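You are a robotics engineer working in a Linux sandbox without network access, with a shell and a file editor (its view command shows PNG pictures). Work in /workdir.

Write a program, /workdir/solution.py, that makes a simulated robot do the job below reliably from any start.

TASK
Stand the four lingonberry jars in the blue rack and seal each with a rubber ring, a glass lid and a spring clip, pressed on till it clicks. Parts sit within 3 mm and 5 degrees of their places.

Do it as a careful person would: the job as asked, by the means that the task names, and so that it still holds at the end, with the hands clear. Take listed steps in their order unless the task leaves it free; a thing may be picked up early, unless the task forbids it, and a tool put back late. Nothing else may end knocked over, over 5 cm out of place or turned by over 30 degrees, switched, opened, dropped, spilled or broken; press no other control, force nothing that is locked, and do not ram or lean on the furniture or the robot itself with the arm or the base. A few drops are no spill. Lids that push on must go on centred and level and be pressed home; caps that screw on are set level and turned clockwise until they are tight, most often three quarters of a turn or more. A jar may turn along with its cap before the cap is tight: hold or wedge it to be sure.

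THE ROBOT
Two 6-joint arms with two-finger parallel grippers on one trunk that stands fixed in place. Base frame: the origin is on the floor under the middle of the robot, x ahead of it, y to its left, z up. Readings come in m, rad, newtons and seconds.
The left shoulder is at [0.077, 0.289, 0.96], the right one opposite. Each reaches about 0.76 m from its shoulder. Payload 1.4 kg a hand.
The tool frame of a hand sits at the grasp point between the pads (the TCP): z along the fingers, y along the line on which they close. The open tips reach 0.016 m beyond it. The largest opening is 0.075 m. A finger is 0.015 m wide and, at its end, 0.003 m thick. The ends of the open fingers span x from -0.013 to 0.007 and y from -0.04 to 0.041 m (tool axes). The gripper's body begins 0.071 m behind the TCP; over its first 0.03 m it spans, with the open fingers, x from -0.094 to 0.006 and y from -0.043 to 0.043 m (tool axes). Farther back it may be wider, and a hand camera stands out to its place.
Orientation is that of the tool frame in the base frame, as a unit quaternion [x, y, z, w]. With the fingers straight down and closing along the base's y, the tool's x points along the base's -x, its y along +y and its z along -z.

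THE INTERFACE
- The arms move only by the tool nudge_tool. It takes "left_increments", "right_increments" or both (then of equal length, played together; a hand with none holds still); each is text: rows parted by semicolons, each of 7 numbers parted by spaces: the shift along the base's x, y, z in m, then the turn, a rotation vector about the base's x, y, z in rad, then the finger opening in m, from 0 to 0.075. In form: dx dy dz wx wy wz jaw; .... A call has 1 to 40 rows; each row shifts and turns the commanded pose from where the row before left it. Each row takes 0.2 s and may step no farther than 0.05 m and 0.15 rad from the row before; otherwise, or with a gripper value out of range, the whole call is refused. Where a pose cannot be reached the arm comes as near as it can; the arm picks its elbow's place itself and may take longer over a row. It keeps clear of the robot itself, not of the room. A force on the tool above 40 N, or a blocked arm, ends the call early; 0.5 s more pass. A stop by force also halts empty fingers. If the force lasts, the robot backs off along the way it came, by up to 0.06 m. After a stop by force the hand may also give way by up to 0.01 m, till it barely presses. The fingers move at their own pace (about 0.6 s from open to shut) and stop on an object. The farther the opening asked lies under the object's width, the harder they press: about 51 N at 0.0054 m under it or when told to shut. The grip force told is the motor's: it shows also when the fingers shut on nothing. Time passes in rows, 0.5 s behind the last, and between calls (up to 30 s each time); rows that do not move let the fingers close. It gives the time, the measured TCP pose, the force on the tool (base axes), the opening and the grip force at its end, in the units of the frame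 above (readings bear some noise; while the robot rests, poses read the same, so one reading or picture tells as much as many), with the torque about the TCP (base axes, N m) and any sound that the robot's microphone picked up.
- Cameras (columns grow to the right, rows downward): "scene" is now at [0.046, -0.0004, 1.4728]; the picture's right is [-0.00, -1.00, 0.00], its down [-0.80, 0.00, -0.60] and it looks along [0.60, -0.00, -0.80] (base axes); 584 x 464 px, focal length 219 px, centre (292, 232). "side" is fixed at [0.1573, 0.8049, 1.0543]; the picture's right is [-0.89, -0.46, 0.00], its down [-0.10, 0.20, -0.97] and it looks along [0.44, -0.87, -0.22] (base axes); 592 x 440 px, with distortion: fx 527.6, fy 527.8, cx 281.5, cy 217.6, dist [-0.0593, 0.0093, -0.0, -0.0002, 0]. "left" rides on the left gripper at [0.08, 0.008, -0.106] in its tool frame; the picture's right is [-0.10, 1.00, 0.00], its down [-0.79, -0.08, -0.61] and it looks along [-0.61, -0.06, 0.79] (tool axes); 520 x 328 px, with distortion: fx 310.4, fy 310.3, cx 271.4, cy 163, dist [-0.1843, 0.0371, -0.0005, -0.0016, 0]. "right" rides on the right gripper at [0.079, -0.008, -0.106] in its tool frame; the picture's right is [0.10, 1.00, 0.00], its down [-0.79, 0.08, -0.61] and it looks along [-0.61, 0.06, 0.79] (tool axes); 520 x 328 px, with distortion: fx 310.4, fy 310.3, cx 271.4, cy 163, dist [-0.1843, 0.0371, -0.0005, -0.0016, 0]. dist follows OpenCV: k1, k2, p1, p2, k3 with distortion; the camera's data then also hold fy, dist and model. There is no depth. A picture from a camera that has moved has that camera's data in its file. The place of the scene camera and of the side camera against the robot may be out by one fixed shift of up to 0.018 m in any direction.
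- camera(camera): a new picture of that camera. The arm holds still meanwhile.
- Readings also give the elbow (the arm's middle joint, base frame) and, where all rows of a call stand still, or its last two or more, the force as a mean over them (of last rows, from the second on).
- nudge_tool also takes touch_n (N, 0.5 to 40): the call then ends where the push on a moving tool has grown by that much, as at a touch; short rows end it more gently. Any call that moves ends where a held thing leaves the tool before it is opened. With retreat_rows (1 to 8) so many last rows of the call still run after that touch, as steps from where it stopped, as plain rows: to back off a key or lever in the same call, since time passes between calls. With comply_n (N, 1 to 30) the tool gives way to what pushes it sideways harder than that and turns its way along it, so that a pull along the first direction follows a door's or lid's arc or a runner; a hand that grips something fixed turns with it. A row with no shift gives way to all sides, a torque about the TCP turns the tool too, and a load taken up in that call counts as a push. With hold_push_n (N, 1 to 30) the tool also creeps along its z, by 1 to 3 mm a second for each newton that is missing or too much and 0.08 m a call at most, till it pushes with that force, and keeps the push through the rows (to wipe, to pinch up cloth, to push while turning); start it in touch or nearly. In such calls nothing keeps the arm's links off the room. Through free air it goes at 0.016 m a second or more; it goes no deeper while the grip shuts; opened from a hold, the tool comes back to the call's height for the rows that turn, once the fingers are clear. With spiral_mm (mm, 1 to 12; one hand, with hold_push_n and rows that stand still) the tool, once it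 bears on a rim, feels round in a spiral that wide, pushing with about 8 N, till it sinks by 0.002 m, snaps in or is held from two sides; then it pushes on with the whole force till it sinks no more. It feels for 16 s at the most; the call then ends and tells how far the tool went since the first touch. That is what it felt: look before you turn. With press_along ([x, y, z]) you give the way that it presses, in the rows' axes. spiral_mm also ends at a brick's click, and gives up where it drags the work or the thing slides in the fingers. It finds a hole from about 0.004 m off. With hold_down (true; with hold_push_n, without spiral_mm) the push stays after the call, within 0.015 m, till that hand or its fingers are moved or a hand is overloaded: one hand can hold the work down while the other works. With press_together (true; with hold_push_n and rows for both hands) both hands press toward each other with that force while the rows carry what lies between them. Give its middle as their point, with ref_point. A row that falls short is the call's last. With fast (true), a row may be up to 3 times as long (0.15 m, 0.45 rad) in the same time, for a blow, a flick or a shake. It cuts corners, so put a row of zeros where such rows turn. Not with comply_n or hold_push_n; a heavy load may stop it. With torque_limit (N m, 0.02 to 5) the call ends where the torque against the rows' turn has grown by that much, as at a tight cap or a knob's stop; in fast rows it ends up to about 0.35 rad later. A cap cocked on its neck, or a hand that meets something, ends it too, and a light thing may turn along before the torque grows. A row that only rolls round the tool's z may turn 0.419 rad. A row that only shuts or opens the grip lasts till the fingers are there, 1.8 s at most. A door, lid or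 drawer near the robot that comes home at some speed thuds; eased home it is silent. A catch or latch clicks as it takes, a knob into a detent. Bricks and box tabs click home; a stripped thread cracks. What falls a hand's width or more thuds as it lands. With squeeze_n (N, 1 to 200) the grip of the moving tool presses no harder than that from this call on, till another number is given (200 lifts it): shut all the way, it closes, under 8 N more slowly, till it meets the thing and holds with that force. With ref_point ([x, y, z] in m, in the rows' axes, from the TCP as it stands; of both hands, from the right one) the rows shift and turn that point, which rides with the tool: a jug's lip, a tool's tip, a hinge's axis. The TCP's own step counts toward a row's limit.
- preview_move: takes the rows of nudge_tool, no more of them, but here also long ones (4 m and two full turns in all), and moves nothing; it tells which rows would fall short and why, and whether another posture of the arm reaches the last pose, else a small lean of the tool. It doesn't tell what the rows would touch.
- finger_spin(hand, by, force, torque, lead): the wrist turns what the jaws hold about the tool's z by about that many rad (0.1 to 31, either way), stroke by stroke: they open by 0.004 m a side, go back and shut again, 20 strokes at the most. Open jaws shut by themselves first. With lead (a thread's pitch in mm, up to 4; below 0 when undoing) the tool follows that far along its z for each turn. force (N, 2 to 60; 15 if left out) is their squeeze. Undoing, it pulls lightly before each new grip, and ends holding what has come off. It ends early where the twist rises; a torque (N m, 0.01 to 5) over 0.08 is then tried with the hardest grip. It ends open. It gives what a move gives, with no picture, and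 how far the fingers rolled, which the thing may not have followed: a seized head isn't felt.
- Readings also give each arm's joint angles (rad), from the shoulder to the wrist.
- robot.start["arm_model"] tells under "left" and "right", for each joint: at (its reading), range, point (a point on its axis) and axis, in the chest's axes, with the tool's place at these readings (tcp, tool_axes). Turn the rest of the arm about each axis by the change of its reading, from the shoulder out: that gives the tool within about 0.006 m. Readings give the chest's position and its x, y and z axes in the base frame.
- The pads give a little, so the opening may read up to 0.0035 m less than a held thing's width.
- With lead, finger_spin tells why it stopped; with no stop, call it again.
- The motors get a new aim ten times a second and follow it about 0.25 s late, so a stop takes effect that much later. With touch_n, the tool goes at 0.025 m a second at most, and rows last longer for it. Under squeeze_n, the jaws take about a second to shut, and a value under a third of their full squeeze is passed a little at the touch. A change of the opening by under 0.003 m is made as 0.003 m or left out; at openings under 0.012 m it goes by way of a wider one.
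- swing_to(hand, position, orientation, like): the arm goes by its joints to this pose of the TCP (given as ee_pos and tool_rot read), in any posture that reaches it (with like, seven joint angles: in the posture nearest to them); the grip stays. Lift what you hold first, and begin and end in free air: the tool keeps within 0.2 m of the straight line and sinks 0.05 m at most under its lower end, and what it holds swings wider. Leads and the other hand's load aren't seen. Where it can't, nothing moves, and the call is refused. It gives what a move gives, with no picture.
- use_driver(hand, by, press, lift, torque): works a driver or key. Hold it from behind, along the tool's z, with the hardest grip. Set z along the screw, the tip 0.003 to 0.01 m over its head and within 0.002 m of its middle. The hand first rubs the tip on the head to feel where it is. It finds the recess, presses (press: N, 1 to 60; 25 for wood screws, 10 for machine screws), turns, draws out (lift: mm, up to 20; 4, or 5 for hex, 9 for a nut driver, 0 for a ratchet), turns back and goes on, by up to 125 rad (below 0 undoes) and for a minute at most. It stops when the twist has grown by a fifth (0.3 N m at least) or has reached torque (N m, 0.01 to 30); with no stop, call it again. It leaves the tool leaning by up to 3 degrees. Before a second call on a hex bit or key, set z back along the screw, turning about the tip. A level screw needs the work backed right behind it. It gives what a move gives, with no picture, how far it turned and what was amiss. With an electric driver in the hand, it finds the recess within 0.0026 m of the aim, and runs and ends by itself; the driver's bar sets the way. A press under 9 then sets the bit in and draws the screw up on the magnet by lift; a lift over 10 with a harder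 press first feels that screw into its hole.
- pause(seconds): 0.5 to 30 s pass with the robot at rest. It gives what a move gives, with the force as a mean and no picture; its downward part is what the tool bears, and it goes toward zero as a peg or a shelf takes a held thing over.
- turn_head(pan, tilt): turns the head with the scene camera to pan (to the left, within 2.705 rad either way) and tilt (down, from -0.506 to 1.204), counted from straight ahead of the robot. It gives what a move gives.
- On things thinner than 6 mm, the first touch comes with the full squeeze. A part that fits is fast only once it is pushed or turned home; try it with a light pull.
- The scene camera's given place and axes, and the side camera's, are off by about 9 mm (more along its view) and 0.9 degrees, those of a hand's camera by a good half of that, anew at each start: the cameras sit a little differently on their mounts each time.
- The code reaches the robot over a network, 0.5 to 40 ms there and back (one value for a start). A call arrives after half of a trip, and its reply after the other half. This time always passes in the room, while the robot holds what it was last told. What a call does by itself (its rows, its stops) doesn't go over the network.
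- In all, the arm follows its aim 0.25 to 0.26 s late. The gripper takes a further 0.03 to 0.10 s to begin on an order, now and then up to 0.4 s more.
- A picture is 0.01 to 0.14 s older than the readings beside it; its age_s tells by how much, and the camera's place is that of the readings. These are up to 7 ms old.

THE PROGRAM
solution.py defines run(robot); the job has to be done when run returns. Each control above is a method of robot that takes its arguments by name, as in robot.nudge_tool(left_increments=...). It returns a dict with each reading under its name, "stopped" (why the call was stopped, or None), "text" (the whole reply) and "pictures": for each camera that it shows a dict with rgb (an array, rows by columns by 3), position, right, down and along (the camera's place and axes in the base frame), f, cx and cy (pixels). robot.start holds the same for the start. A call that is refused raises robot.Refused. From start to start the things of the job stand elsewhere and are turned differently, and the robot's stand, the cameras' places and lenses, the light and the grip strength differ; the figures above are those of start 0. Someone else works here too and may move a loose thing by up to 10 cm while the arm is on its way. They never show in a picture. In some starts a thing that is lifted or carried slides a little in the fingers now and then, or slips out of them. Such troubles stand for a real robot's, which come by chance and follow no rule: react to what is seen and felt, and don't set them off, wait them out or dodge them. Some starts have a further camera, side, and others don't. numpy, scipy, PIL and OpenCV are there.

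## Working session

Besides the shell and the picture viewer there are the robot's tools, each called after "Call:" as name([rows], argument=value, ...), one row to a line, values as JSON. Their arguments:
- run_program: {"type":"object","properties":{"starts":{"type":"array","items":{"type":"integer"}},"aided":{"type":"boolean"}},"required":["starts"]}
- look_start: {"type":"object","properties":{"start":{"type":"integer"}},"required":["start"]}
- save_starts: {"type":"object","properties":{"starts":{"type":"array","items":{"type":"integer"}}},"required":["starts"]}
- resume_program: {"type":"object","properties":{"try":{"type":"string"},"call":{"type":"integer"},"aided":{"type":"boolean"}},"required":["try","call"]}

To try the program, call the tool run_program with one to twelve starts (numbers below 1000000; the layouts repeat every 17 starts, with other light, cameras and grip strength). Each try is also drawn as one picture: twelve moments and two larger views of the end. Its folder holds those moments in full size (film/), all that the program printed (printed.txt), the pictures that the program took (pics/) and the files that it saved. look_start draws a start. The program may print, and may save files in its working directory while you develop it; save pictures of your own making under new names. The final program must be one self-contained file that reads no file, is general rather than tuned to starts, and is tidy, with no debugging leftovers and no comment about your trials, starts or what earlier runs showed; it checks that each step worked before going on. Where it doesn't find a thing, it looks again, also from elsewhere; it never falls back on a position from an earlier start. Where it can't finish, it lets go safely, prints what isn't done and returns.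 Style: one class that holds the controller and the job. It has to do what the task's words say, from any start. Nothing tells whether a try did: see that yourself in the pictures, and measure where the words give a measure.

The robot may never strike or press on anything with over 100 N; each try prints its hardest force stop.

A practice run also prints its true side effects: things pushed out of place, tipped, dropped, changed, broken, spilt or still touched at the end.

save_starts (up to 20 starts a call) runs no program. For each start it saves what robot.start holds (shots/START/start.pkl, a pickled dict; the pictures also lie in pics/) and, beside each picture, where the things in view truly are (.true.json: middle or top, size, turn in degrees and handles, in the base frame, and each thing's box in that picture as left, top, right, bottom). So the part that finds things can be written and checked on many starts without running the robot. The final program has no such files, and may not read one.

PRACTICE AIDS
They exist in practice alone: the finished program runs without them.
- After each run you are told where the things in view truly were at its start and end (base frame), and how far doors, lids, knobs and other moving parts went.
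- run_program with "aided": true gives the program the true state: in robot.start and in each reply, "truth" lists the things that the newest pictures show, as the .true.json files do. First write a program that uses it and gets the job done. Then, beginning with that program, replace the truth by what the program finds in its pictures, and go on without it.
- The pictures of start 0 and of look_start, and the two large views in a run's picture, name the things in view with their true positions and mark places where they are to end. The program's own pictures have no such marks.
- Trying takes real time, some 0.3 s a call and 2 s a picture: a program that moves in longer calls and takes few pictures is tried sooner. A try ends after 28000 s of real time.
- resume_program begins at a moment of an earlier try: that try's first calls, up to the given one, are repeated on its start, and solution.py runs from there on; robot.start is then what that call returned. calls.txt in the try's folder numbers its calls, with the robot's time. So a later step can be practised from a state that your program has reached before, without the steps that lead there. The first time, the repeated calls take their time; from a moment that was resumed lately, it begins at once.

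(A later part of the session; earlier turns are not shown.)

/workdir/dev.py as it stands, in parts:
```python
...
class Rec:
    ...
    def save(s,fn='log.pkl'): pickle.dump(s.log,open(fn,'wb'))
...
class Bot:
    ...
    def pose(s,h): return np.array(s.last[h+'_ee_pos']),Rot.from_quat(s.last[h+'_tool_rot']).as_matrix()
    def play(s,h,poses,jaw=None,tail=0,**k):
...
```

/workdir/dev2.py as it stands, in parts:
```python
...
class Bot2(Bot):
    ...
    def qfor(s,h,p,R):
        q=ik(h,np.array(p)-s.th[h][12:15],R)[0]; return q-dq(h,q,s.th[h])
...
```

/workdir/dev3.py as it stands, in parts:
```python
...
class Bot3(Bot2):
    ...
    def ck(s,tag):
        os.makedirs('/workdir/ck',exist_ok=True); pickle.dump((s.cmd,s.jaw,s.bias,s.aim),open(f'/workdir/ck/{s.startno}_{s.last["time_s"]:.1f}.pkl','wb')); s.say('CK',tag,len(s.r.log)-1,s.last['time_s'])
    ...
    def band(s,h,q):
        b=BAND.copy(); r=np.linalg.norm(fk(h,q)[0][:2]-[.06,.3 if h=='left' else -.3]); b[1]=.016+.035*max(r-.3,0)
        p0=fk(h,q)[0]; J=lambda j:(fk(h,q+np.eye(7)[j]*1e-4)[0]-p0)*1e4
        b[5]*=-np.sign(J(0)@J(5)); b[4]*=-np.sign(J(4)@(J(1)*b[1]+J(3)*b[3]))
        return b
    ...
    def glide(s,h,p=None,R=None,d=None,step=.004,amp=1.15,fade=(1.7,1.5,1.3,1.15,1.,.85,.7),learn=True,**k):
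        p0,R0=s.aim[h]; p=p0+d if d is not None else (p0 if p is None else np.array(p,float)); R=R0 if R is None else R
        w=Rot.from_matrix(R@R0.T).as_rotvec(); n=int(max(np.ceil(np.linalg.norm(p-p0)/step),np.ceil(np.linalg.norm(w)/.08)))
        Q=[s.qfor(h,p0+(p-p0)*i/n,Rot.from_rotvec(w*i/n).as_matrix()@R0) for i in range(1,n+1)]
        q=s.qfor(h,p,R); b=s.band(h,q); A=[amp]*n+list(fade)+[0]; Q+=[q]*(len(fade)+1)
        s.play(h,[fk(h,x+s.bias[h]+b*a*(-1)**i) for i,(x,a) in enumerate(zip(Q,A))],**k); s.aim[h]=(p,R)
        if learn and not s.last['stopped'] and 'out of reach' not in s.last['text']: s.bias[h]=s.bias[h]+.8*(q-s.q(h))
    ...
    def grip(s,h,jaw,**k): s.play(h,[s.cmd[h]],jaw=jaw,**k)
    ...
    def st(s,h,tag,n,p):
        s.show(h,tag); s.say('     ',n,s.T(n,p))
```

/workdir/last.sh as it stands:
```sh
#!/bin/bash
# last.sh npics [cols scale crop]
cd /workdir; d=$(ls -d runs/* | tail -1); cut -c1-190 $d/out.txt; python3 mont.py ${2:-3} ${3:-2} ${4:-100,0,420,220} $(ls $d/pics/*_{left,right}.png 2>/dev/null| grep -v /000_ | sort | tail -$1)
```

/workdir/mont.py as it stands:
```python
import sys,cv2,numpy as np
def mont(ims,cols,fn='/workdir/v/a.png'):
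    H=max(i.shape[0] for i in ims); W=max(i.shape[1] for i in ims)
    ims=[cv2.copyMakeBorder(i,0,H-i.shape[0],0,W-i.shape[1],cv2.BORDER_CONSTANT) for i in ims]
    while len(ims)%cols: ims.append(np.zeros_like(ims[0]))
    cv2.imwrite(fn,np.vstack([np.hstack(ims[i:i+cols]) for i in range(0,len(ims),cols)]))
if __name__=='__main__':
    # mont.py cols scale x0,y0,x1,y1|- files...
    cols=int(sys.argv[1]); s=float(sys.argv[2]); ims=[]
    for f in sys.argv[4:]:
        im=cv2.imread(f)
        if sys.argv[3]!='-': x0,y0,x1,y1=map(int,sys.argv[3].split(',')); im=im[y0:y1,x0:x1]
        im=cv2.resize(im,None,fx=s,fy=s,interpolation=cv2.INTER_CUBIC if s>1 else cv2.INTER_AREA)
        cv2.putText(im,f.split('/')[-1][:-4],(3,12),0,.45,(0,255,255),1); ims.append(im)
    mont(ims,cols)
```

View /workdir/v/a.png

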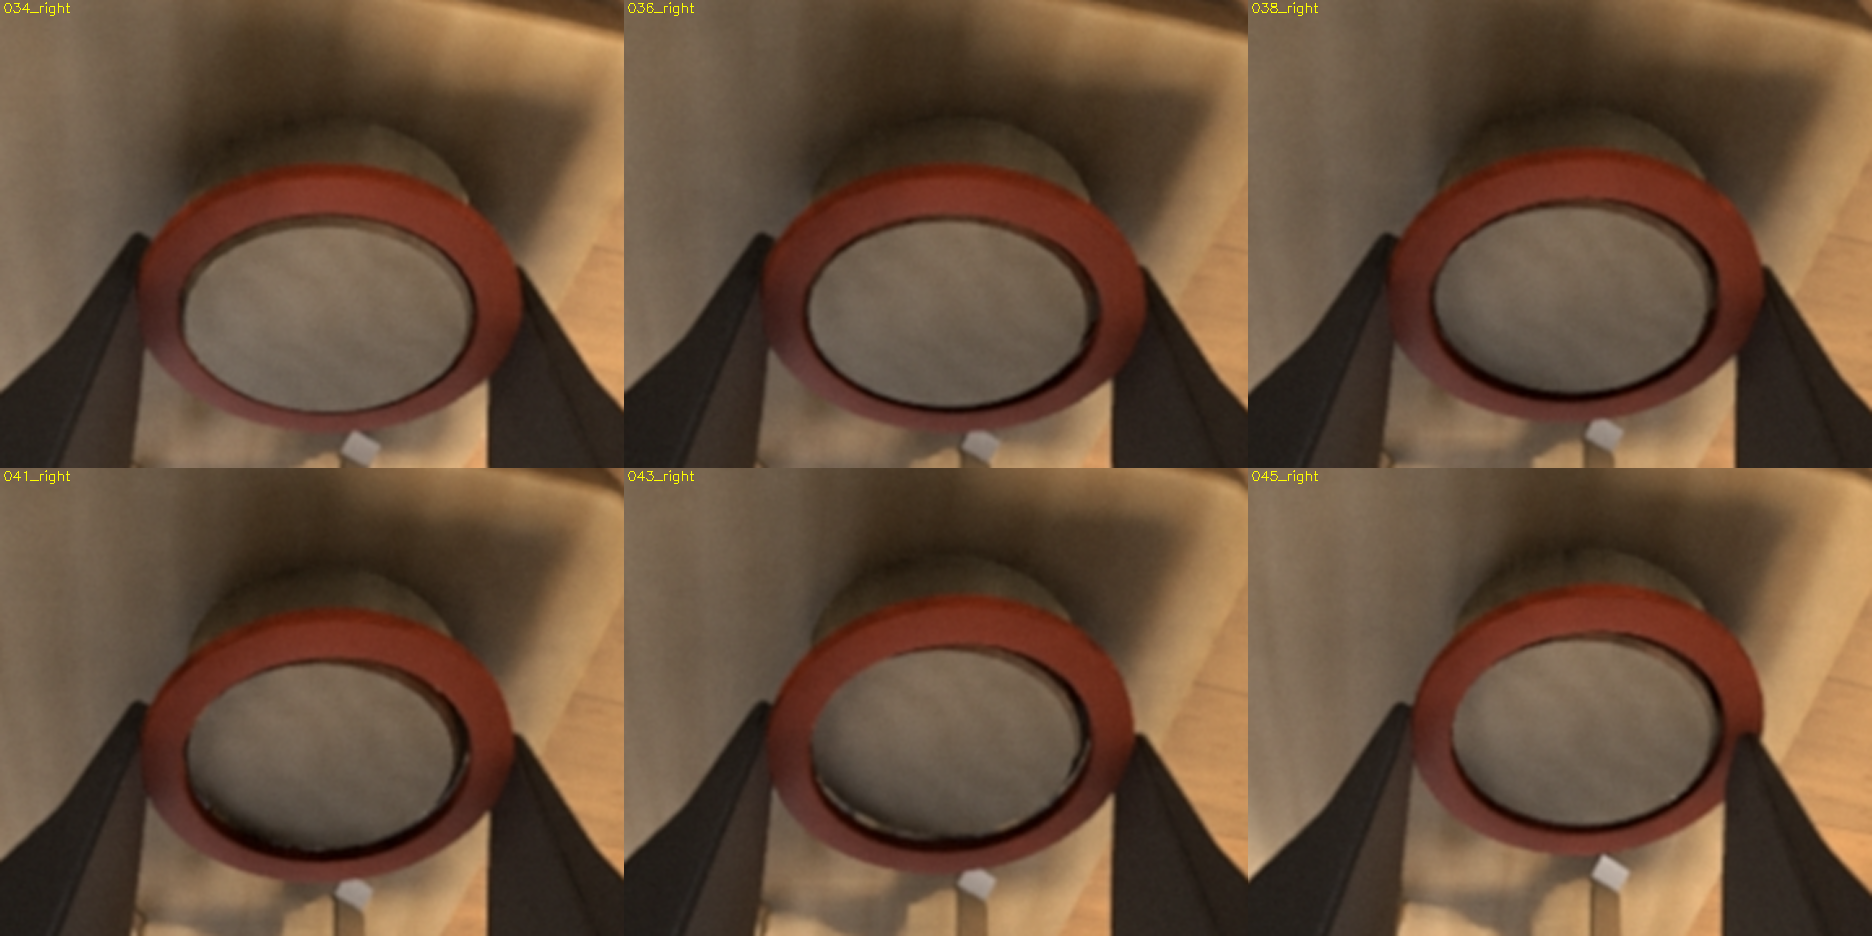

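```bash
cd /workdir && grep -n "60.9" runs/017_start0/calls.txt; cat > solution.py <<'E'
import sys; sys.path.insert(0,'/workdir')
from dev3 import *
Z=np.array([0,0,1.])
def run(robot):
    rec=Rec(robot); b=Bot3(rec,0); h='right'
    try:
        ring=np.array([.405,-.419,.7515])
        b.glide(h,d=[-.001,0,-.004],learn=False); b.st(h,'low','ring',ring); b.grip(h,.0625,squeeze_n=200)
        for j in (.059,.0555,.052,.0485):
            b.grip(h,j,tail=3); b.st(h,f'jaw {j}','ring',ring); b.cam(h)
            b.glide(h,d=Z*.01,step=.002,fade=(1.1,1,.8),learn=False); b.st(h,'  up','ring',ring); b.cam(h)
            b.glide(h,d=-Z*.01,learn=False); b.st(h,'  down','ring',ring)
    finally: rec.save()
E
```

```text
38:38 60.9 s nudge_tool
39:39 60.9 s camera
60:60 91.8 s nudge_tool
```

Call:
resume_program(try="017_start0", call=39, aided=true)

```text
start 0: the program crashed; ended at 64 s after 1 calls; force stops 0; side effects: preserve tray is still touched; picture: runs/019_start0/film.png
truly, at the start (base frame, m): preserving rack middle [0.513, -0.068, 0.759], turned -87.0 degrees; lingonberry jar middle [0.678, 0.33, 0.768], turned 80.0 degrees; rubber ring middle [0.56, 0.13, 0.767], turned -90.0 degrees; glass lid middle [0.64, 0.208, 0.746], turned -118.0 degrees; lingonberry jar middle [0.636, -0.449, 0.776], turned 135.0 degrees; rubber ring middle [0.551, -0.249, 0.767], turned -87.0 degrees; glass lid middle [0.578, -0.322, 0.756], turned 74.0 degrees; lingonberry jar middle [0.392, 0.347, 0.786], turned -90.0 degrees; rubber ring middle [0.39, 0.13, 0.767], turned -90.0 degrees; glass lid middle [0.475, 0.33, 0.756], turned -90.0 degrees; lingonberry jar middle [0.393, -0.459, 0.786], turned -87.0 degrees; rubber ring middle [0.381, -0.259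, 0.767], turned -87.0 degrees; glass lid middle [0.478, -0.454, 0.756], turned -87.0 degrees; spring clip middle [0.468, 0.217, 0.772], turned 122.0 degrees; spring clip middle [0.472, -0.251, 0.772], turned -62.0 degrees; spring clip middle [0.359, 0.205, 0.77], turned -115.0 degrees
truly, at the end (base frame, m): 
Traceback (most recent call last):
  File "solution.py", line 8, in run
    b.glide(h,d=[-.001,0,-.004],learn=False); b.st(h,'low','ring',ring); b.grip(h,.0625,squeeze_n=200)
                                              ~~~~^^^^^^^^^^^^^^^^^^^^^
  File "/workdir/dev3.py", line 33, in st
    s.show(h,tag); s.say('     ',n,s.T(n,p))
                                   ~~~^^^^^
  File "/workdir/dev3.py", line 31, in T
    t=min([t for t in s.last['truth'] if n in t['name']],key=lambda t:np.linalg.norm(np.array(t['centre'])-p)); return t['centre'],t['yaw'],t['tilt']
ValueError: min() iterable argument is empty
```

```bash
/workdir/last.sh 8 4 2 150,40,390,220
```

```text
low 63.6 [ 0.4088 -0.4191  0.7662] [ 0.  -0.3 -0.2] err [ 1.8 -0.1  3.9] F [3.5, -1.6, -0.4] w 0.0751 0.1  
```

View /workdir/v/a.png

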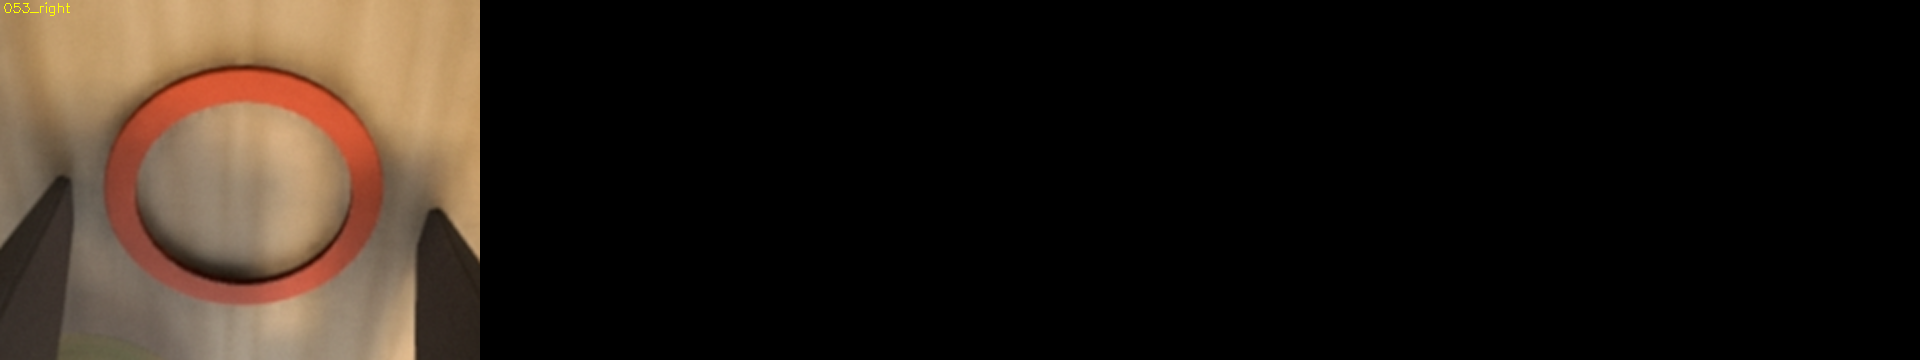

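```bash
cd /workdir && python3 - <<'E'
s=open('dev3.py').read()
s=s.replace("        t=min([t for t in s.last['truth'] if n in t['name']],","        if not [t for t in s.last.get('truth',[]) if n in t['name']]: return None\n        t=min([t for t in s.last['truth'] if n in t['name']],")
open('dev3.py','w').write(s)
E
sed -i "s/        b.glide(h,d=\[-.001,0,-.004\]/        b.cam('scene'); b.glide(h,d=[-.002,0,-.003]/" solution.py
```

```text
(no output)
```

Call:
resume_program(try="017_start0", call=39, aided=true)

```text
start 0: the program ran to its end; ended at 91 s after 23 calls; force stops 0; side effects: preserve ring3 is still touched; picture: runs/020_start0/film.png
truly, at the start (base frame, m): preserving rack middle [0.513, -0.068, 0.759], turned -87.0 degrees; lingonberry jar middle [0.678, 0.33, 0.768], turned 80.0 degrees; rubber ring middle [0.56, 0.13, 0.767], turned -90.0 degrees; glass lid middle [0.64, 0.208, 0.746], turned -118.0 degrees; lingonberry jar middle [0.636, -0.449, 0.776], turned 135.0 degrees; rubber ring middle [0.551, -0.249, 0.767], turned -87.0 degrees; glass lid middle [0.578, -0.322, 0.756], turned 74.0 degrees; lingonberry jar middle [0.392, 0.347, 0.786], turned -90.0 degrees; rubber ring middle [0.39, 0.13, 0.767], turned -90.0 degrees; glass lid middle [0.475, 0.33, 0.756], turned -90.0 degrees; lingonberry jar middle [0.393, -0.459, 0.786], turned -87.0 degrees; rubber ring middle [0.381, -0.259, 0.767], turned -87.0 degrees; glass lid middle [0.478, -0.454, 0.756], turned -87.0 degrees; spring clip middle [0.468, 0.217, 0.772], turned 122.0 degrees; spring clip middle [0.472, -0.251, 0.772], turned -62.0 degrees; spring clip middle [0.359, 0.205, 0.77], turned -115.0 degrees
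truly, at the end (base frame, m): preserving rack middle [0.513, -0.068, 0.759], turned -87.0 degrees; lingonberry jar middle [0.678, 0.33, 0.768], turned 80.0 degrees; rubber ring middle [0.56, 0.13, 0.767], turned -90.0 degrees; glass lid middle [0.64, 0.208, 0.746], turned -118.0 degrees; lingonberry jar middle [0.636, -0.449, 0.776], turned 135.0 degrees; rubber ring middle [0.551, -0.249, 0.767], turned -87.0 degrees; glass lid middle [0.578, -0.322, 0.756], turned 74.0 degrees; lingonberry jar middle [0.392, 0.347, 0.786], turned -90.0 degrees; rubber ring middle [0.39, 0.13, 0.767], turned -90.0 degrees; glass lid middle [0.475, 0.33, 0.756], turned -90.0 degrees; lingonberry jar middle [0.467, -0.121, 0.784], turned -37.0 degrees; rubber ring middle [0.408, -0.417, 0.751], turned 98.0 degrees; glass lid middle [0.477, -0.454, 0.756], turned -87.0 degrees; spring clip middle [0.468, 0.217, 0.772], turned 122.0 degrees; spring clip middle [0.472, -0.251, 0.772], turned -62.0 degrees; spring clip middle [0.359, 0.205, 0.77], turned -115.0 degrees
```

```bash
/workdir/last.sh 8 4 2 150,40,390,220
```

```text
low 63.3 [ 0.4075 -0.4189  0.7663] [ 0.3 -0.3 -0.2] err [1.5 0.1 3. ] F [-3.2, 1.1, 1.1] w 0.0751 0.0  
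      ring ([0.405, -0.419, 0.751], 94.0, 180)
jaw 0.059 65.3 [ 0.4079 -0.419   0.7665] [ 0.3 -0.3 -0.2] err [1.9 0.  3.2] F [-3.4, 1.3, 0.2] w 0.0591 0.0  
      ring ([0.405, -0.418, 0.751], 94.0, 180)
  up 67.9 [ 0.4055 -0.4185  0.7714] [0.  0.2 0.2] err [-0.5  0.5 -1.9] F [4.8, -1.7, -2.0] w 0.0591 0.0  
      ring ([0.405, -0.417, 0.751], 94.0, 180)
  down 70.6 [ 0.4062 -0.4189  0.7659] [ 0.3 -0.   0.1] err [0.2 0.1 2.6] F [0.6, -0.3, 0.7] w 0.0591 0.1  
      ring ([0.405, -0.417, 0.751], 94.0, 180)
jaw 0.0555 72.5 [ 0.406  -0.418   0.7659] [0.4 0.1 0.1] err [0.  1.  2.6] F [-5.7, 1.8, 1.3] w 0.0532 0.6  
      ring ([0.405, -0.417, 0.751], 94.0, 180)
  up 75.0 [ 0.4072 -0.4192  0.7718] [ 0.3 -0.1  0.1] err [ 1.2 -0.2 -1.5] F [4.0, -1.1, -1.8] w 0.0543 0.1  
      ring ([0.407, -0.416, 0.751], 98.0, 180)
  down 78.0 [ 0.407  -0.4187  0.7687] [ 0.2 -0.2 -0.2] err [1.  0.3 5.4] F [-6.2, 1.8, 3.6] w 0.0543 0.0  
      ring ([0.408, -0.417, 0.751], 97.0, 180)
jaw 0.052 79.3 [ 0.4074 -0.4196  0.7687] [ 0.2 -0.3 -0.2] err [ 1.4 -0.6  5.4] F [-0.2, 0.9, 2.1] w 0.0513 0.1  
      ring ([0.408, -0.416, 0.751], 97.0, 180)
  up 81.9 [ 0.4054 -0.4187  0.7719] [0.2 0.3 0.1] err [-0.6  0.3 -1.4] F [-1.3, 0.0, -0.1] w 0.0513 0.0  
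      ring ([0.408, -0.416, 0.751], 97.0, 180)
  down 84.6 [ 0.4072 -0.4199  0.7691] [ 0.2 -0.3 -0.2] err [ 1.2 -0.9  5.8] F [1.8, -0.5, 2.6] w 0.0513 0.1  
      ring ([0.408, -0.417, 0.751], 97.0, 180)
jaw 0.0485 85.9 [ 0.407  -0.4195  0.7686] [ 0.3 -0.3 -0.2] err [ 1.  -0.5  5.3] F [-1.5, -0.1, 2.4] w 0.0483 0.0  
      ring ([0.408, -0.417, 0.751], 97.0, 180)
  up 88.5 [ 0.4065 -0.4199  0.772 ] [0.3 0.3 0.1] err [ 0.5 -0.9 -1.3] F [0.5, -0.4, 0.0] w 0.0483 0.1  
      ring ([0.408, -0.417, 0.751], 97.0, 180)
  down 91.2 [ 0.407  -0.4202  0.7688] [ 0.3 -0.1 -0.1] err [ 1.  -1.2  5.5] F [0.4, 0.1, 2.7] w 0.0483 0.2  
      ring ([0.408, -0.417, 0.751], 98.0, 180)
```

View /workdir/v/a.png

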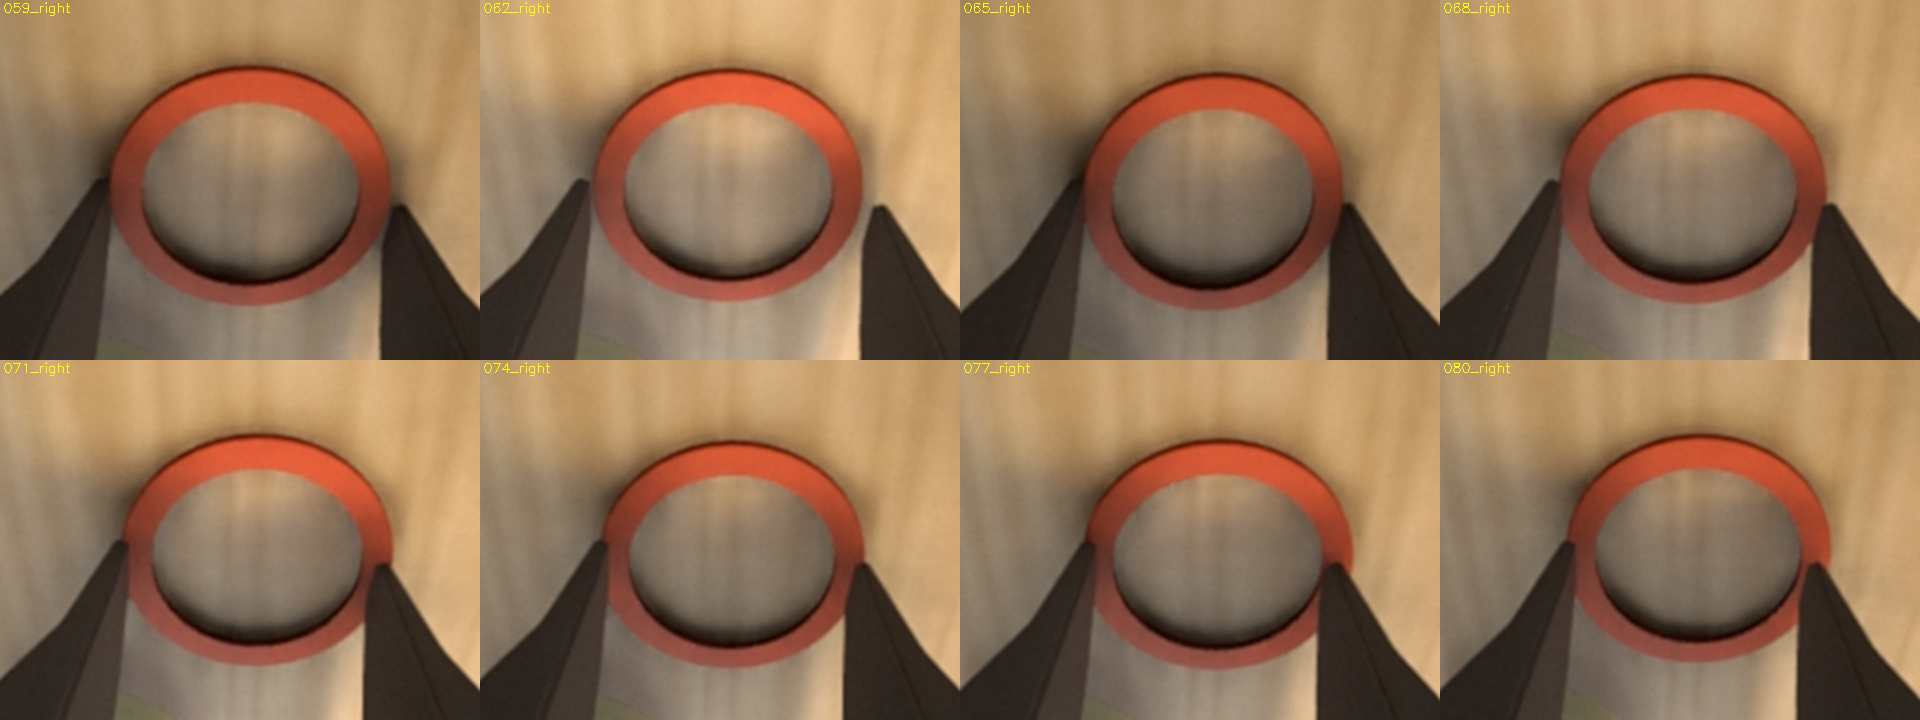

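```bash
cd /workdir && cat >> dev3.py <<'E'
    def slide(s,h,d,n=2,gain=.8,tail=0,**k):
        p0,R=s.aim[h]; q0=s.qfor(h,p0,R); Q=[s.qfor(h,p0+np.array(d)*i/n,R) for i in range(1,n+1)]; b=np.abs(s.band(h,q0))
        ff=gain*b*np.clip((Q[-1]-q0)/.002,-1,1)
        s.play(h,[fk(h,q+s.bias[h]+ff) for q in Q],tail=tail,**k); s.aim[h]=(p0+d,R)
E
cat > solution.py <<'E'
import sys; sys.path.insert(0,'/workdir')
from dev3 import *
Z=np.array([0,0,1.])
def run(robot):
    rec=Rec(robot); b=Bot3(rec,0); h='right'
    try:
        ring=np.array([.381,-.259,.7675])
        b.glide(h,d=[-.002,0,-.007]); b.st(h,'low','ring',ring)
        b.grip(h,.063)
        b.grip(h,.049,squeeze_n=25,tail=3); b.st(h,'shut','ring',ring); b.cam(h)
        b.slide(h,Z*.007,tail=3); b.st(h,'lift','ring',ring); b.cam(h)
        for i in range(4):
            b.slide(h,Z*.004,tail=2); b.st(h,'lift','ring',ring); b.cam(h)
        b.ck('ring up')
    finally: rec.save()
E
```

```text
(no output)
```

Call:
resume_program(try="013_start0", call=22, aided=true)

```text
start 0: the program ran to its end; ended at 47 s after 14 calls; force stops 0; side effects: none; picture: runs/021_start0/film.png
truly, at the start (base frame, m): preserving rack middle [0.513, -0.068, 0.759], turned -87.0 degrees; lingonberry jar middle [0.678, 0.33, 0.768], turned 80.0 degrees; rubber ring middle [0.56, 0.13, 0.767], turned -90.0 degrees; glass lid middle [0.64, 0.208, 0.746], turned -118.0 degrees; lingonberry jar middle [0.636, -0.449, 0.776], turned 135.0 degrees; rubber ring middle [0.551, -0.249, 0.767], turned -87.0 degrees; glass lid middle [0.578, -0.322, 0.756], turned 74.0 degrees; lingonberry jar middle [0.392, 0.347, 0.786], turned -90.0 degrees; rubber ring middle [0.39, 0.13, 0.767], turned -90.0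 degrees; glass lid middle [0.475, 0.33, 0.756], turned -90.0 degrees; lingonberry jar middle [0.393, -0.459, 0.786], turned -87.0 degrees; rubber ring middle [0.381, -0.259, 0.767], turned -87.0 degrees; glass lid middle [0.478, -0.454, 0.756], turned -87.0 degrees; spring clip middle [0.468, 0.217, 0.772], turned 122.0 degrees; spring clip middle [0.472, -0.251, 0.772], turned -62.0 degrees; spring clip middle [0.359, 0.205, 0.77], turned -115.0 degrees
truly, at the end (base frame, m): preserving rack middle [0.513, -0.068, 0.759], turned -87.0 degrees; lingonberry jar middle [0.678, 0.33, 0.768], turned 80.0 degrees; rubber ring middle [0.56, 0.13, 0.767], turned -90.0 degrees; glass lid middle [0.64, 0.208, 0.746], turned -118.0 degrees; lingonberry jar middle [0.636, -0.449, 0.776], turned 135.0 degrees; rubber ring middle [0.551, -0.249, 0.767], turned -87.0 degrees; glass lid middle [0.578, -0.322, 0.756], turned 74.0 degrees; lingonberry jar middle [0.392, 0.347, 0.786], turned -90.0 degrees; rubber ring middle [0.39, 0.13, 0.767], turned -90.0 degrees; glass lid middle [0.475, 0.33, 0.756], turned -90.0 degrees; lingonberry jar middle [0.467, -0.121, 0.784], turned -37.0 degrees; rubber ring middle [0.381, -0.258, 0.767], turned -91.0 degrees; glass lid middle [0.477, -0.454, 0.756], turned -87.0 degrees; spring clip middle [0.468, 0.217, 0.772], turned 122.0 degrees; spring clip middle [0.472, -0.251, 0.772], turned -62.0 degrees; spring clip middle [0.359, 0.205, 0.77], turned -115.0 degrees
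   ! ['stopped in row 4 (right hand): the held thing left the tool; the commanded pose is now the measured one']
```

```bash
/workdir/last.sh 6 3 2.6 150,40,390,220
```

```text
low 37.9 [ 0.3789 -0.2599  0.7713] [  7.  -11.4  -0.1] err [ 0.1 -0.9 -0.4] F [0.5, 0.2, 0.1] w 0.0751 0.0  
      ring ([0.381, -0.259, 0.767], -87.0, 0)
shut 40.4 [ 0.3791 -0.2592  0.7713] [  7.2 -11.5  -0.2] err [ 0.3 -0.2 -0.4] F [1.4, 0.2, -0.1] w 0.0564 20.7  
      ring ([0.381, -0.258, 0.768], -87.0, 0)
lift 41.9 [ 0.3797 -0.2594  0.7774] [  7.1 -11.5  -0.1] err [ 0.9 -0.3 -1.3] F [0.2, -0.3, -0.1] w 0.0481 1.6 stopped in row 4 (right hand): the held thing left the tool; the commanded pose 
      ring ([0.381, -0.259, 0.772], -90.0, 0)
lift 43.2 [ 0.3809 -0.2595  0.7833] [  7.2 -11.7  -0.1] err [ 2.1 -0.5  0.7] F [0.4, -0.4, -2.3] w 0.0481 0.8  
      ring ([0.382, -0.258, 0.772], -90.0, 0)
lift 44.6 [ 0.38   -0.2591  0.787 ] [  7.3 -11.7  -0.1] err [ 1.3 -0.1  0.3] F [0.4, -0.3, -2.9] w 0.0481 1.2  
      ring ([0.382, -0.258, 0.772], -90.0, 0)
lift 45.9 [ 0.3807 -0.2589  0.7911] [  7.2 -11.9  -0. ] err [1.9 0.1 0.4] F [0.5, -0.8, -2.4] w 0.0478 0.0  
      ring ([0.381, -0.257, 0.769], -91.0, 5)
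lift 47.2 [ 0.3791 -0.2598  0.795 ] [  7.2 -11.7  -0. ] err [ 0.3 -0.7  0.4] F [-0.4, 0.0, -3.3] w 0.0478 0.0  
      ring ([0.381, -0.258, 0.767], -91.0, 0)
CK ring up 14 47.2
```

View /workdir/v/a.png

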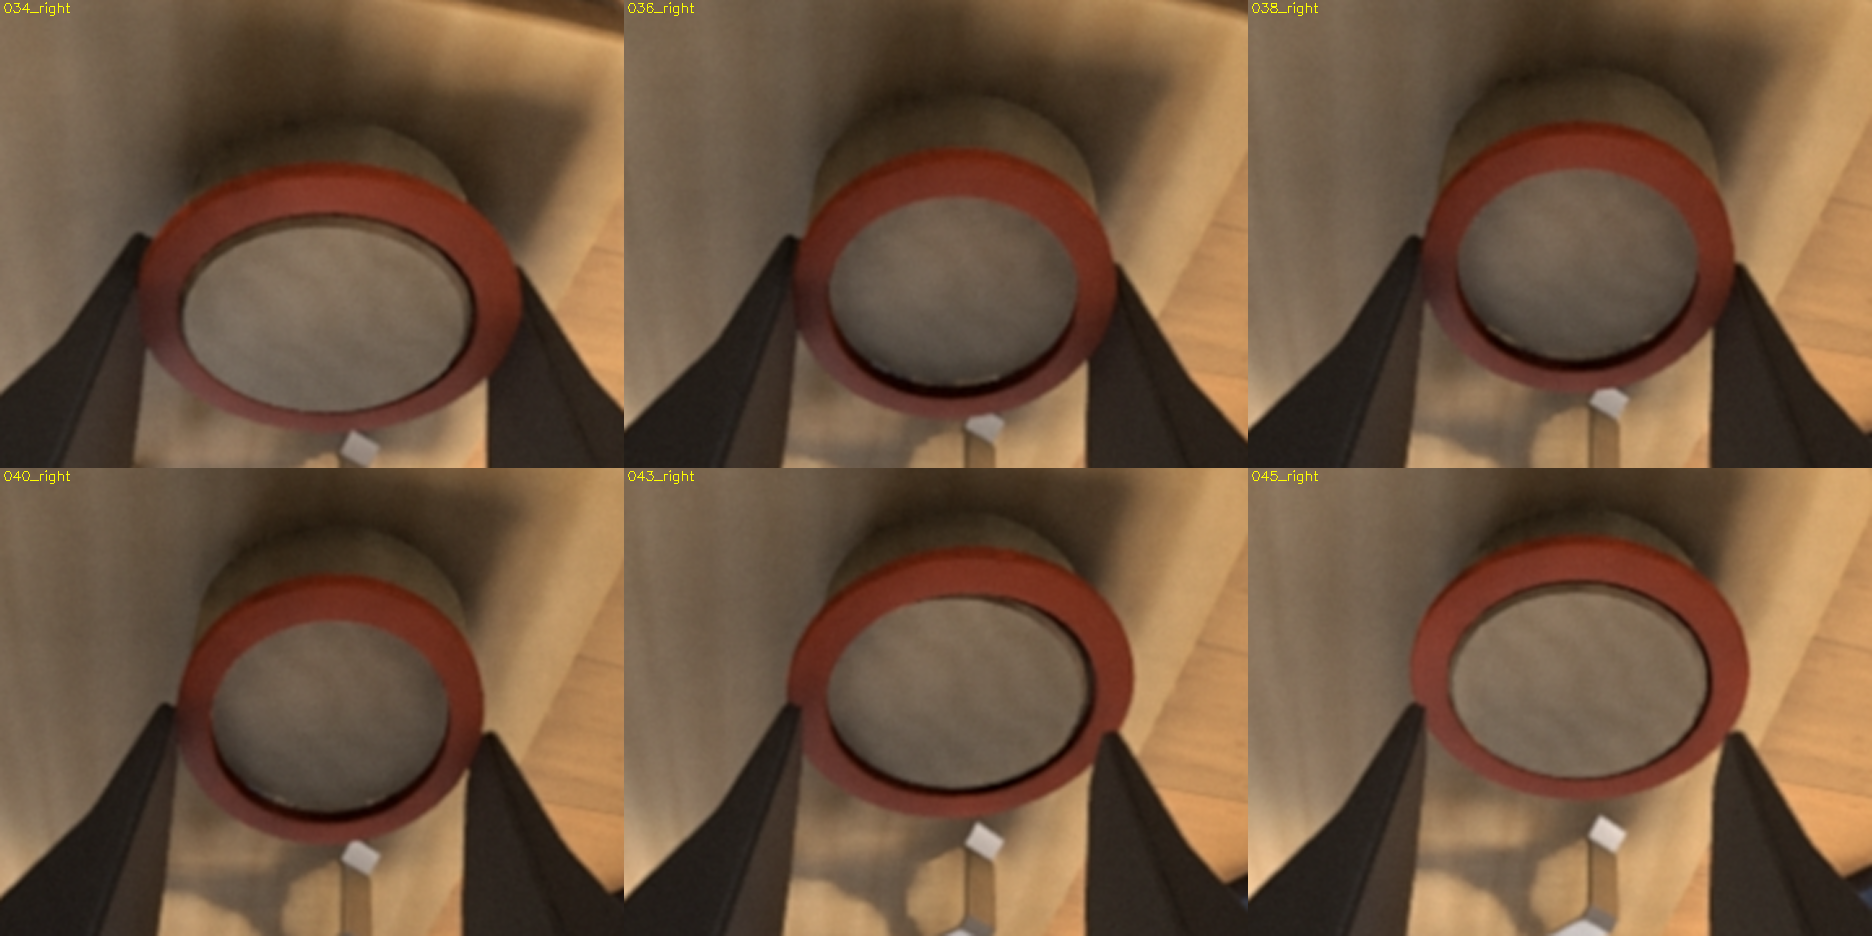

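```bash
cd /workdir
cat > solution.py <<'E'
import sys; sys.path.insert(0,'/workdir')
from dev3 import *
Z=np.array([0,0,1.])
def run(robot):
    rec=Rec(robot); b=Bot3(rec,0); h='right'
    try:
        ring=np.array([.381,-.259,.7675])
        b.glide(h,d=[-.001,0,-.005]); b.st(h,'low','ring',ring)
        b.grip(h,.063)
        b.grip(h,.02,squeeze_n=15,tail=3); b.st(h,'shut','ring',ring); b.cam(h)
        b.slide(h,Z*.035,n=1,tail=3); b.st(h,'lift','ring',ring); b.cam(h)
        for i in range(2):
            b.slide(h,Z*.01,tail=6); b.st(h,'lift','ring',ring); b.cam(h)
        b.ck('ring up')
    finally: rec.save()
E
```

```text
(no output)
```

Call:
resume_program(try="013_start0", call=22, aided=true)

```text
start 0: the program ran to its end; ended at 48 s after 10 calls; force stops 0; side effects: none; picture: runs/022_start0/film.png
truly, at the start (base frame, m): preserving rack middle [0.513, -0.068, 0.759], turned -87.0 degrees; lingonberry jar middle [0.678, 0.33, 0.768], turned 80.0 degrees; rubber ring middle [0.56, 0.13, 0.767], turned -90.0 degrees; glass lid middle [0.64, 0.208, 0.746], turned -118.0 degrees; lingonberry jar middle [0.636, -0.449, 0.776], turned 135.0 degrees; rubber ring middle [0.551, -0.249, 0.767], turned -87.0 degrees; glass lid middle [0.578, -0.322, 0.756], turned 74.0 degrees; lingonberry jar middle [0.392, 0.347, 0.786], turned -90.0 degrees; rubber ring middle [0.39, 0.13, 0.767], turned -90.0 degrees; glass lid middle [0.475, 0.33, 0.756], turned -90.0 degrees; lingonberry jar middle [0.393, -0.459, 0.786], turned -87.0 degrees; rubber ring middle [0.381, -0.259, 0.767], turned -87.0 degrees; glass lid middle [0.478, -0.454, 0.756], turned -87.0 degrees; spring clip middle [0.468, 0.217, 0.772], turned 122.0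 degrees; spring clip middle [0.472, -0.251, 0.772], turned -62.0 degrees; spring clip middle [0.359, 0.205, 0.77], turned -115.0 degrees
truly, at the end (base frame, m): preserving rack middle [0.513, -0.068, 0.759], turned -87.0 degrees; lingonberry jar middle [0.678, 0.33, 0.768], turned 80.0 degrees; rubber ring middle [0.56, 0.13, 0.767], turned -90.0 degrees; glass lid middle [0.64, 0.208, 0.746], turned -118.0 degrees; lingonberry jar middle [0.636, -0.449, 0.776], turned 135.0 degrees; rubber ring middle [0.551, -0.249, 0.767], turned -87.0 degrees; glass lid middle [0.578, -0.322, 0.756], turned 74.0 degrees; lingonberry jar middle [0.392, 0.347, 0.786], turned -90.0 degrees; rubber ring middle [0.39, 0.13, 0.767], turned -90.0 degrees; glass lid middle [0.475, 0.33, 0.756], turned -90.0 degrees; lingonberry jar middle [0.467, -0.121, 0.784], turned -37.0 degrees; rubber ring middle [0.383, -0.258, 0.769], turned -87.0 degrees; glass lid middle [0.478, -0.454, 0.756], turned -87.0 degrees; spring clip middle [0.468, 0.217, 0.772], turned 122.0 degrees; spring clip middle [0.472, -0.251, 0.772], turned -62.0 degrees; spring clip middle [0.359, 0.205, 0.77], turned -115.0 degrees
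   ! ['stopped in row 4 (right hand): the held thing left the tool; the commanded pose is now the measured one']
```

```bash
/workdir/last.sh 4 4 2 150,40,390,260
```

```text
low 37.9 [ 0.3807 -0.2593  0.7732] [  7.1 -11.7  -0.1] err [ 1.  -0.2 -0.5] F [-0.8, -0.1, 0.0] w 0.0751 0.0  
      ring ([0.381, -0.259, 0.767], -87.0, 0)
shut 41.2 [ 0.3808 -0.259   0.7732] [  7.2 -11.7  -0.2] err [ 1.   0.1 -0.5] F [-1.5, 0.1, -0.6] w 0.0567 13.2  
      ring ([0.381, -0.259, 0.768], -87.0, 0)
lift 43.5 [ 0.3805 -0.2593  0.8111] [  7.1 -11.6   0.1] err [ 0.8 -0.3  2.4] F [-0.2, 0.0, 0.1] w 0.03 0.0 stopped in row 4 (right hand): the held thing left the tool; the commanded pose is 
      ring ([0.383, -0.258, 0.769], -87.0, 7)
lift 45.6 [ 0.3806 -0.2589  0.8194] [  7.1 -11.8   0. ] err [0.8 0.1 0.8] F [-0.3, -0.1, -2.7] w 0.0211 0.0  
      ring ([0.383, -0.258, 0.769], -87.0, 7)
lift 47.8 [ 0.3807 -0.2588  0.8293] [  7.2 -11.9  -0. ] err [0.9 0.2 0.6] F [0.2, 0.1, -2.7] w 0.0211 0.0  
      ring ([0.383, -0.258, 0.769], -87.0, 7)
CK ring up 10 47.8
```

View /workdir/v/a.png

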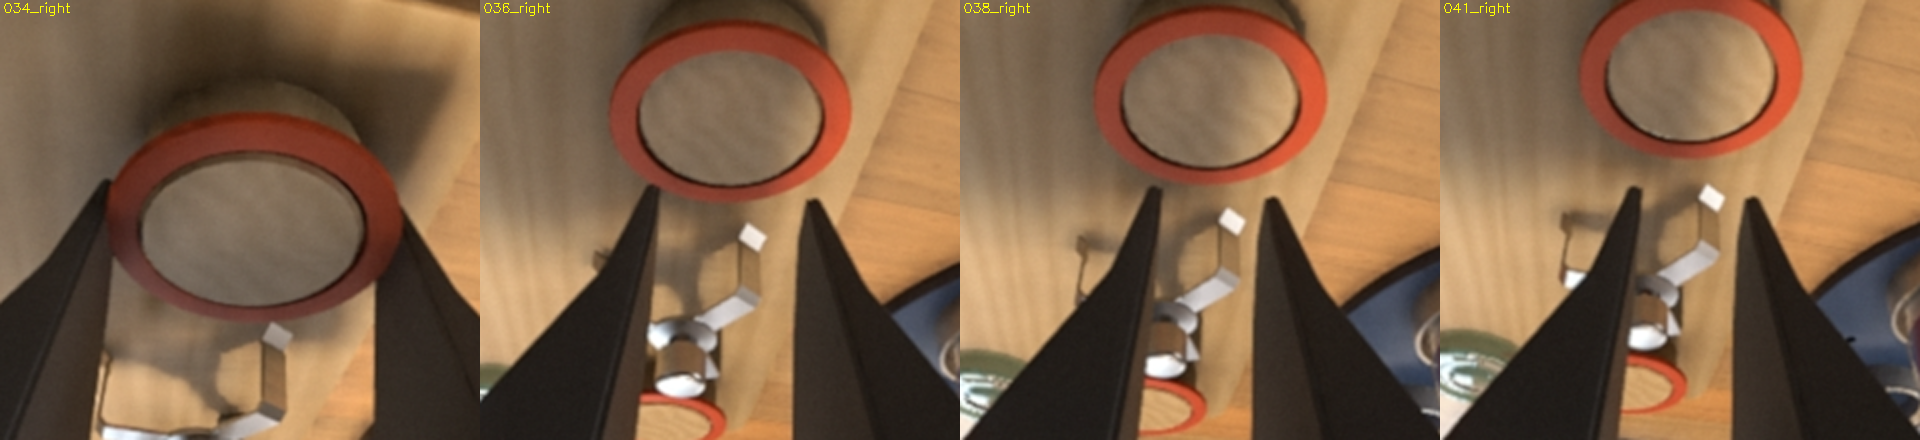

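```bash
cd /workdir && cat >> dev3.py <<'E'
    def rows(s,h,steps,gain=.8,**k):
        """steps: list of (offset from aim, jaw)"""
        p0,R=s.aim[h]; q0=s.qfor(h,p0,R); Q=[s.qfor(h,p0+np.array(d),R) for d,_ in steps]; b=np.abs(s.band(h,q0)); txt=[]; pc,Rc=s.cmd[h]; qp=q0; ff=0
        for q,(d,j) in zip(Q,steps):
            if np.abs(q-qp).max()>1e-6: ff=gain*b*np.clip((q-qp)/.002,-1,1)
            qp=q; p,Rn=fk(h,q+s.bias[h]+ff); txt.append(' '.join(f'{v:.6f}' for v in [*(p-pc),*Rot.from_matrix(Rn@Rc.T).as_rotvec(),j])); pc,Rc=p,Rn
        s.last=s.r.nudge_tool(**{h+'_increments':';'.join(txt)},**k); s.jaw[h]=steps[-1][1]; s.cmd[h]=s.pose(h) if s.last['stopped'] else (pc,Rc); s.aim[h]=(p0+steps[-1][0],R)
E
cat > solution.py <<'E'
import sys; sys.path.insert(0,'/workdir')
from dev3 import *
Z=np.array([0,0,1.])
def run(robot):
    rec=Rec(robot); b=Bot3(rec,0); h='right'
    try:
        ring=np.array([.381,-.259,.7675])
        b.glide(h,d=[-.001,0,-.009]); b.st(h,'low','ring',ring)
        b.grip(h,.063)
        b.grip(h,.0505,squeeze_n=25,tail=3); b.st(h,'shut','ring',ring)
        b.slide(h,Z*.007,tail=3); b.st(h,'pop','ring',ring); b.cam(h)
        b.ck('popped')
        b.rows(h,[(Z*.03,.0505),(Z*.035,.02),(Z*.035,.02),(Z*.035,.02)],squeeze_n=200); b.st(h,'lift','ring',ring); b.cam(h)
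        for i in range(2):
            b.slide(h,Z*.01,tail=6); b.st(h,'lift','ring',ring); b.cam(h)
        b.ck('ring up')
    finally: rec.save()
E
```

```text
(no output)
```

Call:
resume_program(try="013_start0", call=22, aided=true)

```text
start 0: the program ran to its end; ended at 49 s after 11 calls; force stops 0; side effects: preserve ring3 is still touched; picture: runs/023_start0/film.png
truly, at the start (base frame, m): preserving rack middle [0.513, -0.068, 0.759], turned -87.0 degrees; lingonberry jar middle [0.678, 0.33, 0.768], turned 80.0 degrees; rubber ring middle [0.56, 0.13, 0.767], turned -90.0 degrees; glass lid middle [0.64, 0.208, 0.746], turned -118.0 degrees; lingonberry jar middle [0.636, -0.449, 0.776], turned 135.0 degrees; rubber ring middle [0.551, -0.249, 0.767], turned -87.0 degrees; glass lid middle [0.578, -0.322, 0.756], turned 74.0 degrees; lingonberry jar middle [0.392, 0.347, 0.786], turned -90.0 degrees; rubber ring middle [0.39, 0.13, 0.767], turned -90.0 degrees; glass lid middle [0.475, 0.33, 0.756], turned -90.0 degrees; lingonberry jar middle [0.393, -0.459, 0.786], turned -87.0 degrees; rubber ring middle [0.381, -0.259, 0.767], turned -87.0 degrees; glass lid middle [0.478, -0.454, 0.756], turned -87.0 degrees; spring clip middle [0.468, 0.217, 0.772], turned 122.0 degrees; spring clip middle [0.472, -0.251, 0.772], turned -62.0 degrees; spring clip middle [0.359, 0.205, 0.77], turned -115.0 degrees
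truly, at the end (base frame, m): preserving rack middle [0.513, -0.068, 0.759], turned -87.0 degrees; lingonberry jar middle [0.678, 0.33, 0.768], turned 80.0 degrees; rubber ring middle [0.56, 0.13, 0.767], turned -90.0 degrees; glass lid middle [0.64, 0.208, 0.746], turned -118.0 degrees; lingonberry jar middle [0.636, -0.449, 0.776], turned 135.0 degrees; rubber ring middle [0.551, -0.249, 0.767], turned -87.0 degrees; glass lid middle [0.578, -0.322, 0.756], turned 74.0 degrees; lingonberry jar middle [0.392, 0.347, 0.786], turned -90.0 degrees; rubber ring middle [0.39, 0.13, 0.767], turned -90.0 degrees; glass lid middle [0.475, 0.33, 0.756], turned -90.0 degrees; lingonberry jar middle [0.467, -0.121, 0.784], turned -37.0 degrees; rubber ring middle [0.382, -0.259, 0.817], turned -89.0 degrees; glass lid middle [0.478, -0.454, 0.756], turned -87.0 degrees; spring clip middle [0.468, 0.217, 0.772], turned 122.0 degrees; spring clip middle [0.472, -0.251, 0.772], turned -62.0 degrees; spring clip middle [0.359, 0.205, 0.77], turned -115.0 degrees
   ! ['stopped in row 3 (right hand): the held thing left the tool; the commanded pose is now the measured one']
```

```bash
/workdir/last.sh 4 4 2 150,40,390,260
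```

```text
low 38.1 [ 0.3803 -0.2593  0.7696] [  7.2 -11.6   0.2] err [ 0.5 -0.2 -0.1] F [-1.8, -0.2, 0.5] w 0.0751 0.0  
      ring ([0.381, -0.259, 0.767], -87.0, 0)
shut 41.1 [ 0.3803 -0.2597  0.7697] [  7.3 -11.6   0. ] err [ 0.5 -0.6  0. ] F [-1.1, 0.2, -0.1] w 0.0564 21.2  
      ring ([0.381, -0.258, 0.768], -87.0, 2)
pop 42.6 [ 0.3818 -0.2593  0.7776] [  7.4 -11.8  -0.1] err [ 2.  -0.2  1. ] F [0.3, 0.1, 1.2] w 0.0494 0.7 stopped in row 3 (right hand): the held thing left the tool; the commanded pose is 
      ring ([0.383, -0.259, 0.771], -88.0, 0)
CK popped 5 42.6
lift 44.5 [ 0.3795 -0.2594  0.812 ] [  7.4 -11.4  -0.2] err [-0.3 -0.3  0.3] F [-0.6, -0.7, -2.5] w 0.0254 50.4  
      ring ([0.381, -0.259, 0.797], -89.0, 0)
lift 46.6 [ 0.3799 -0.2589  0.8216] [  7.5 -11.5  -0.2] err [ 0.1  0.1 -0.1] F [0.0, 0.4, -3.3] w 0.0254 49.9  
      ring ([0.381, -0.259, 0.806], -89.0, 0)
lift 48.8 [ 0.3808 -0.2593  0.8321] [  7.4 -11.6  -0.2] err [ 1.  -0.2  0.4] F [-0.1, -0.2, -3.0] w 0.0254 50.1  
      ring ([0.382, -0.259, 0.817], -89.0, 0)
CK ring up 11 48.8
```

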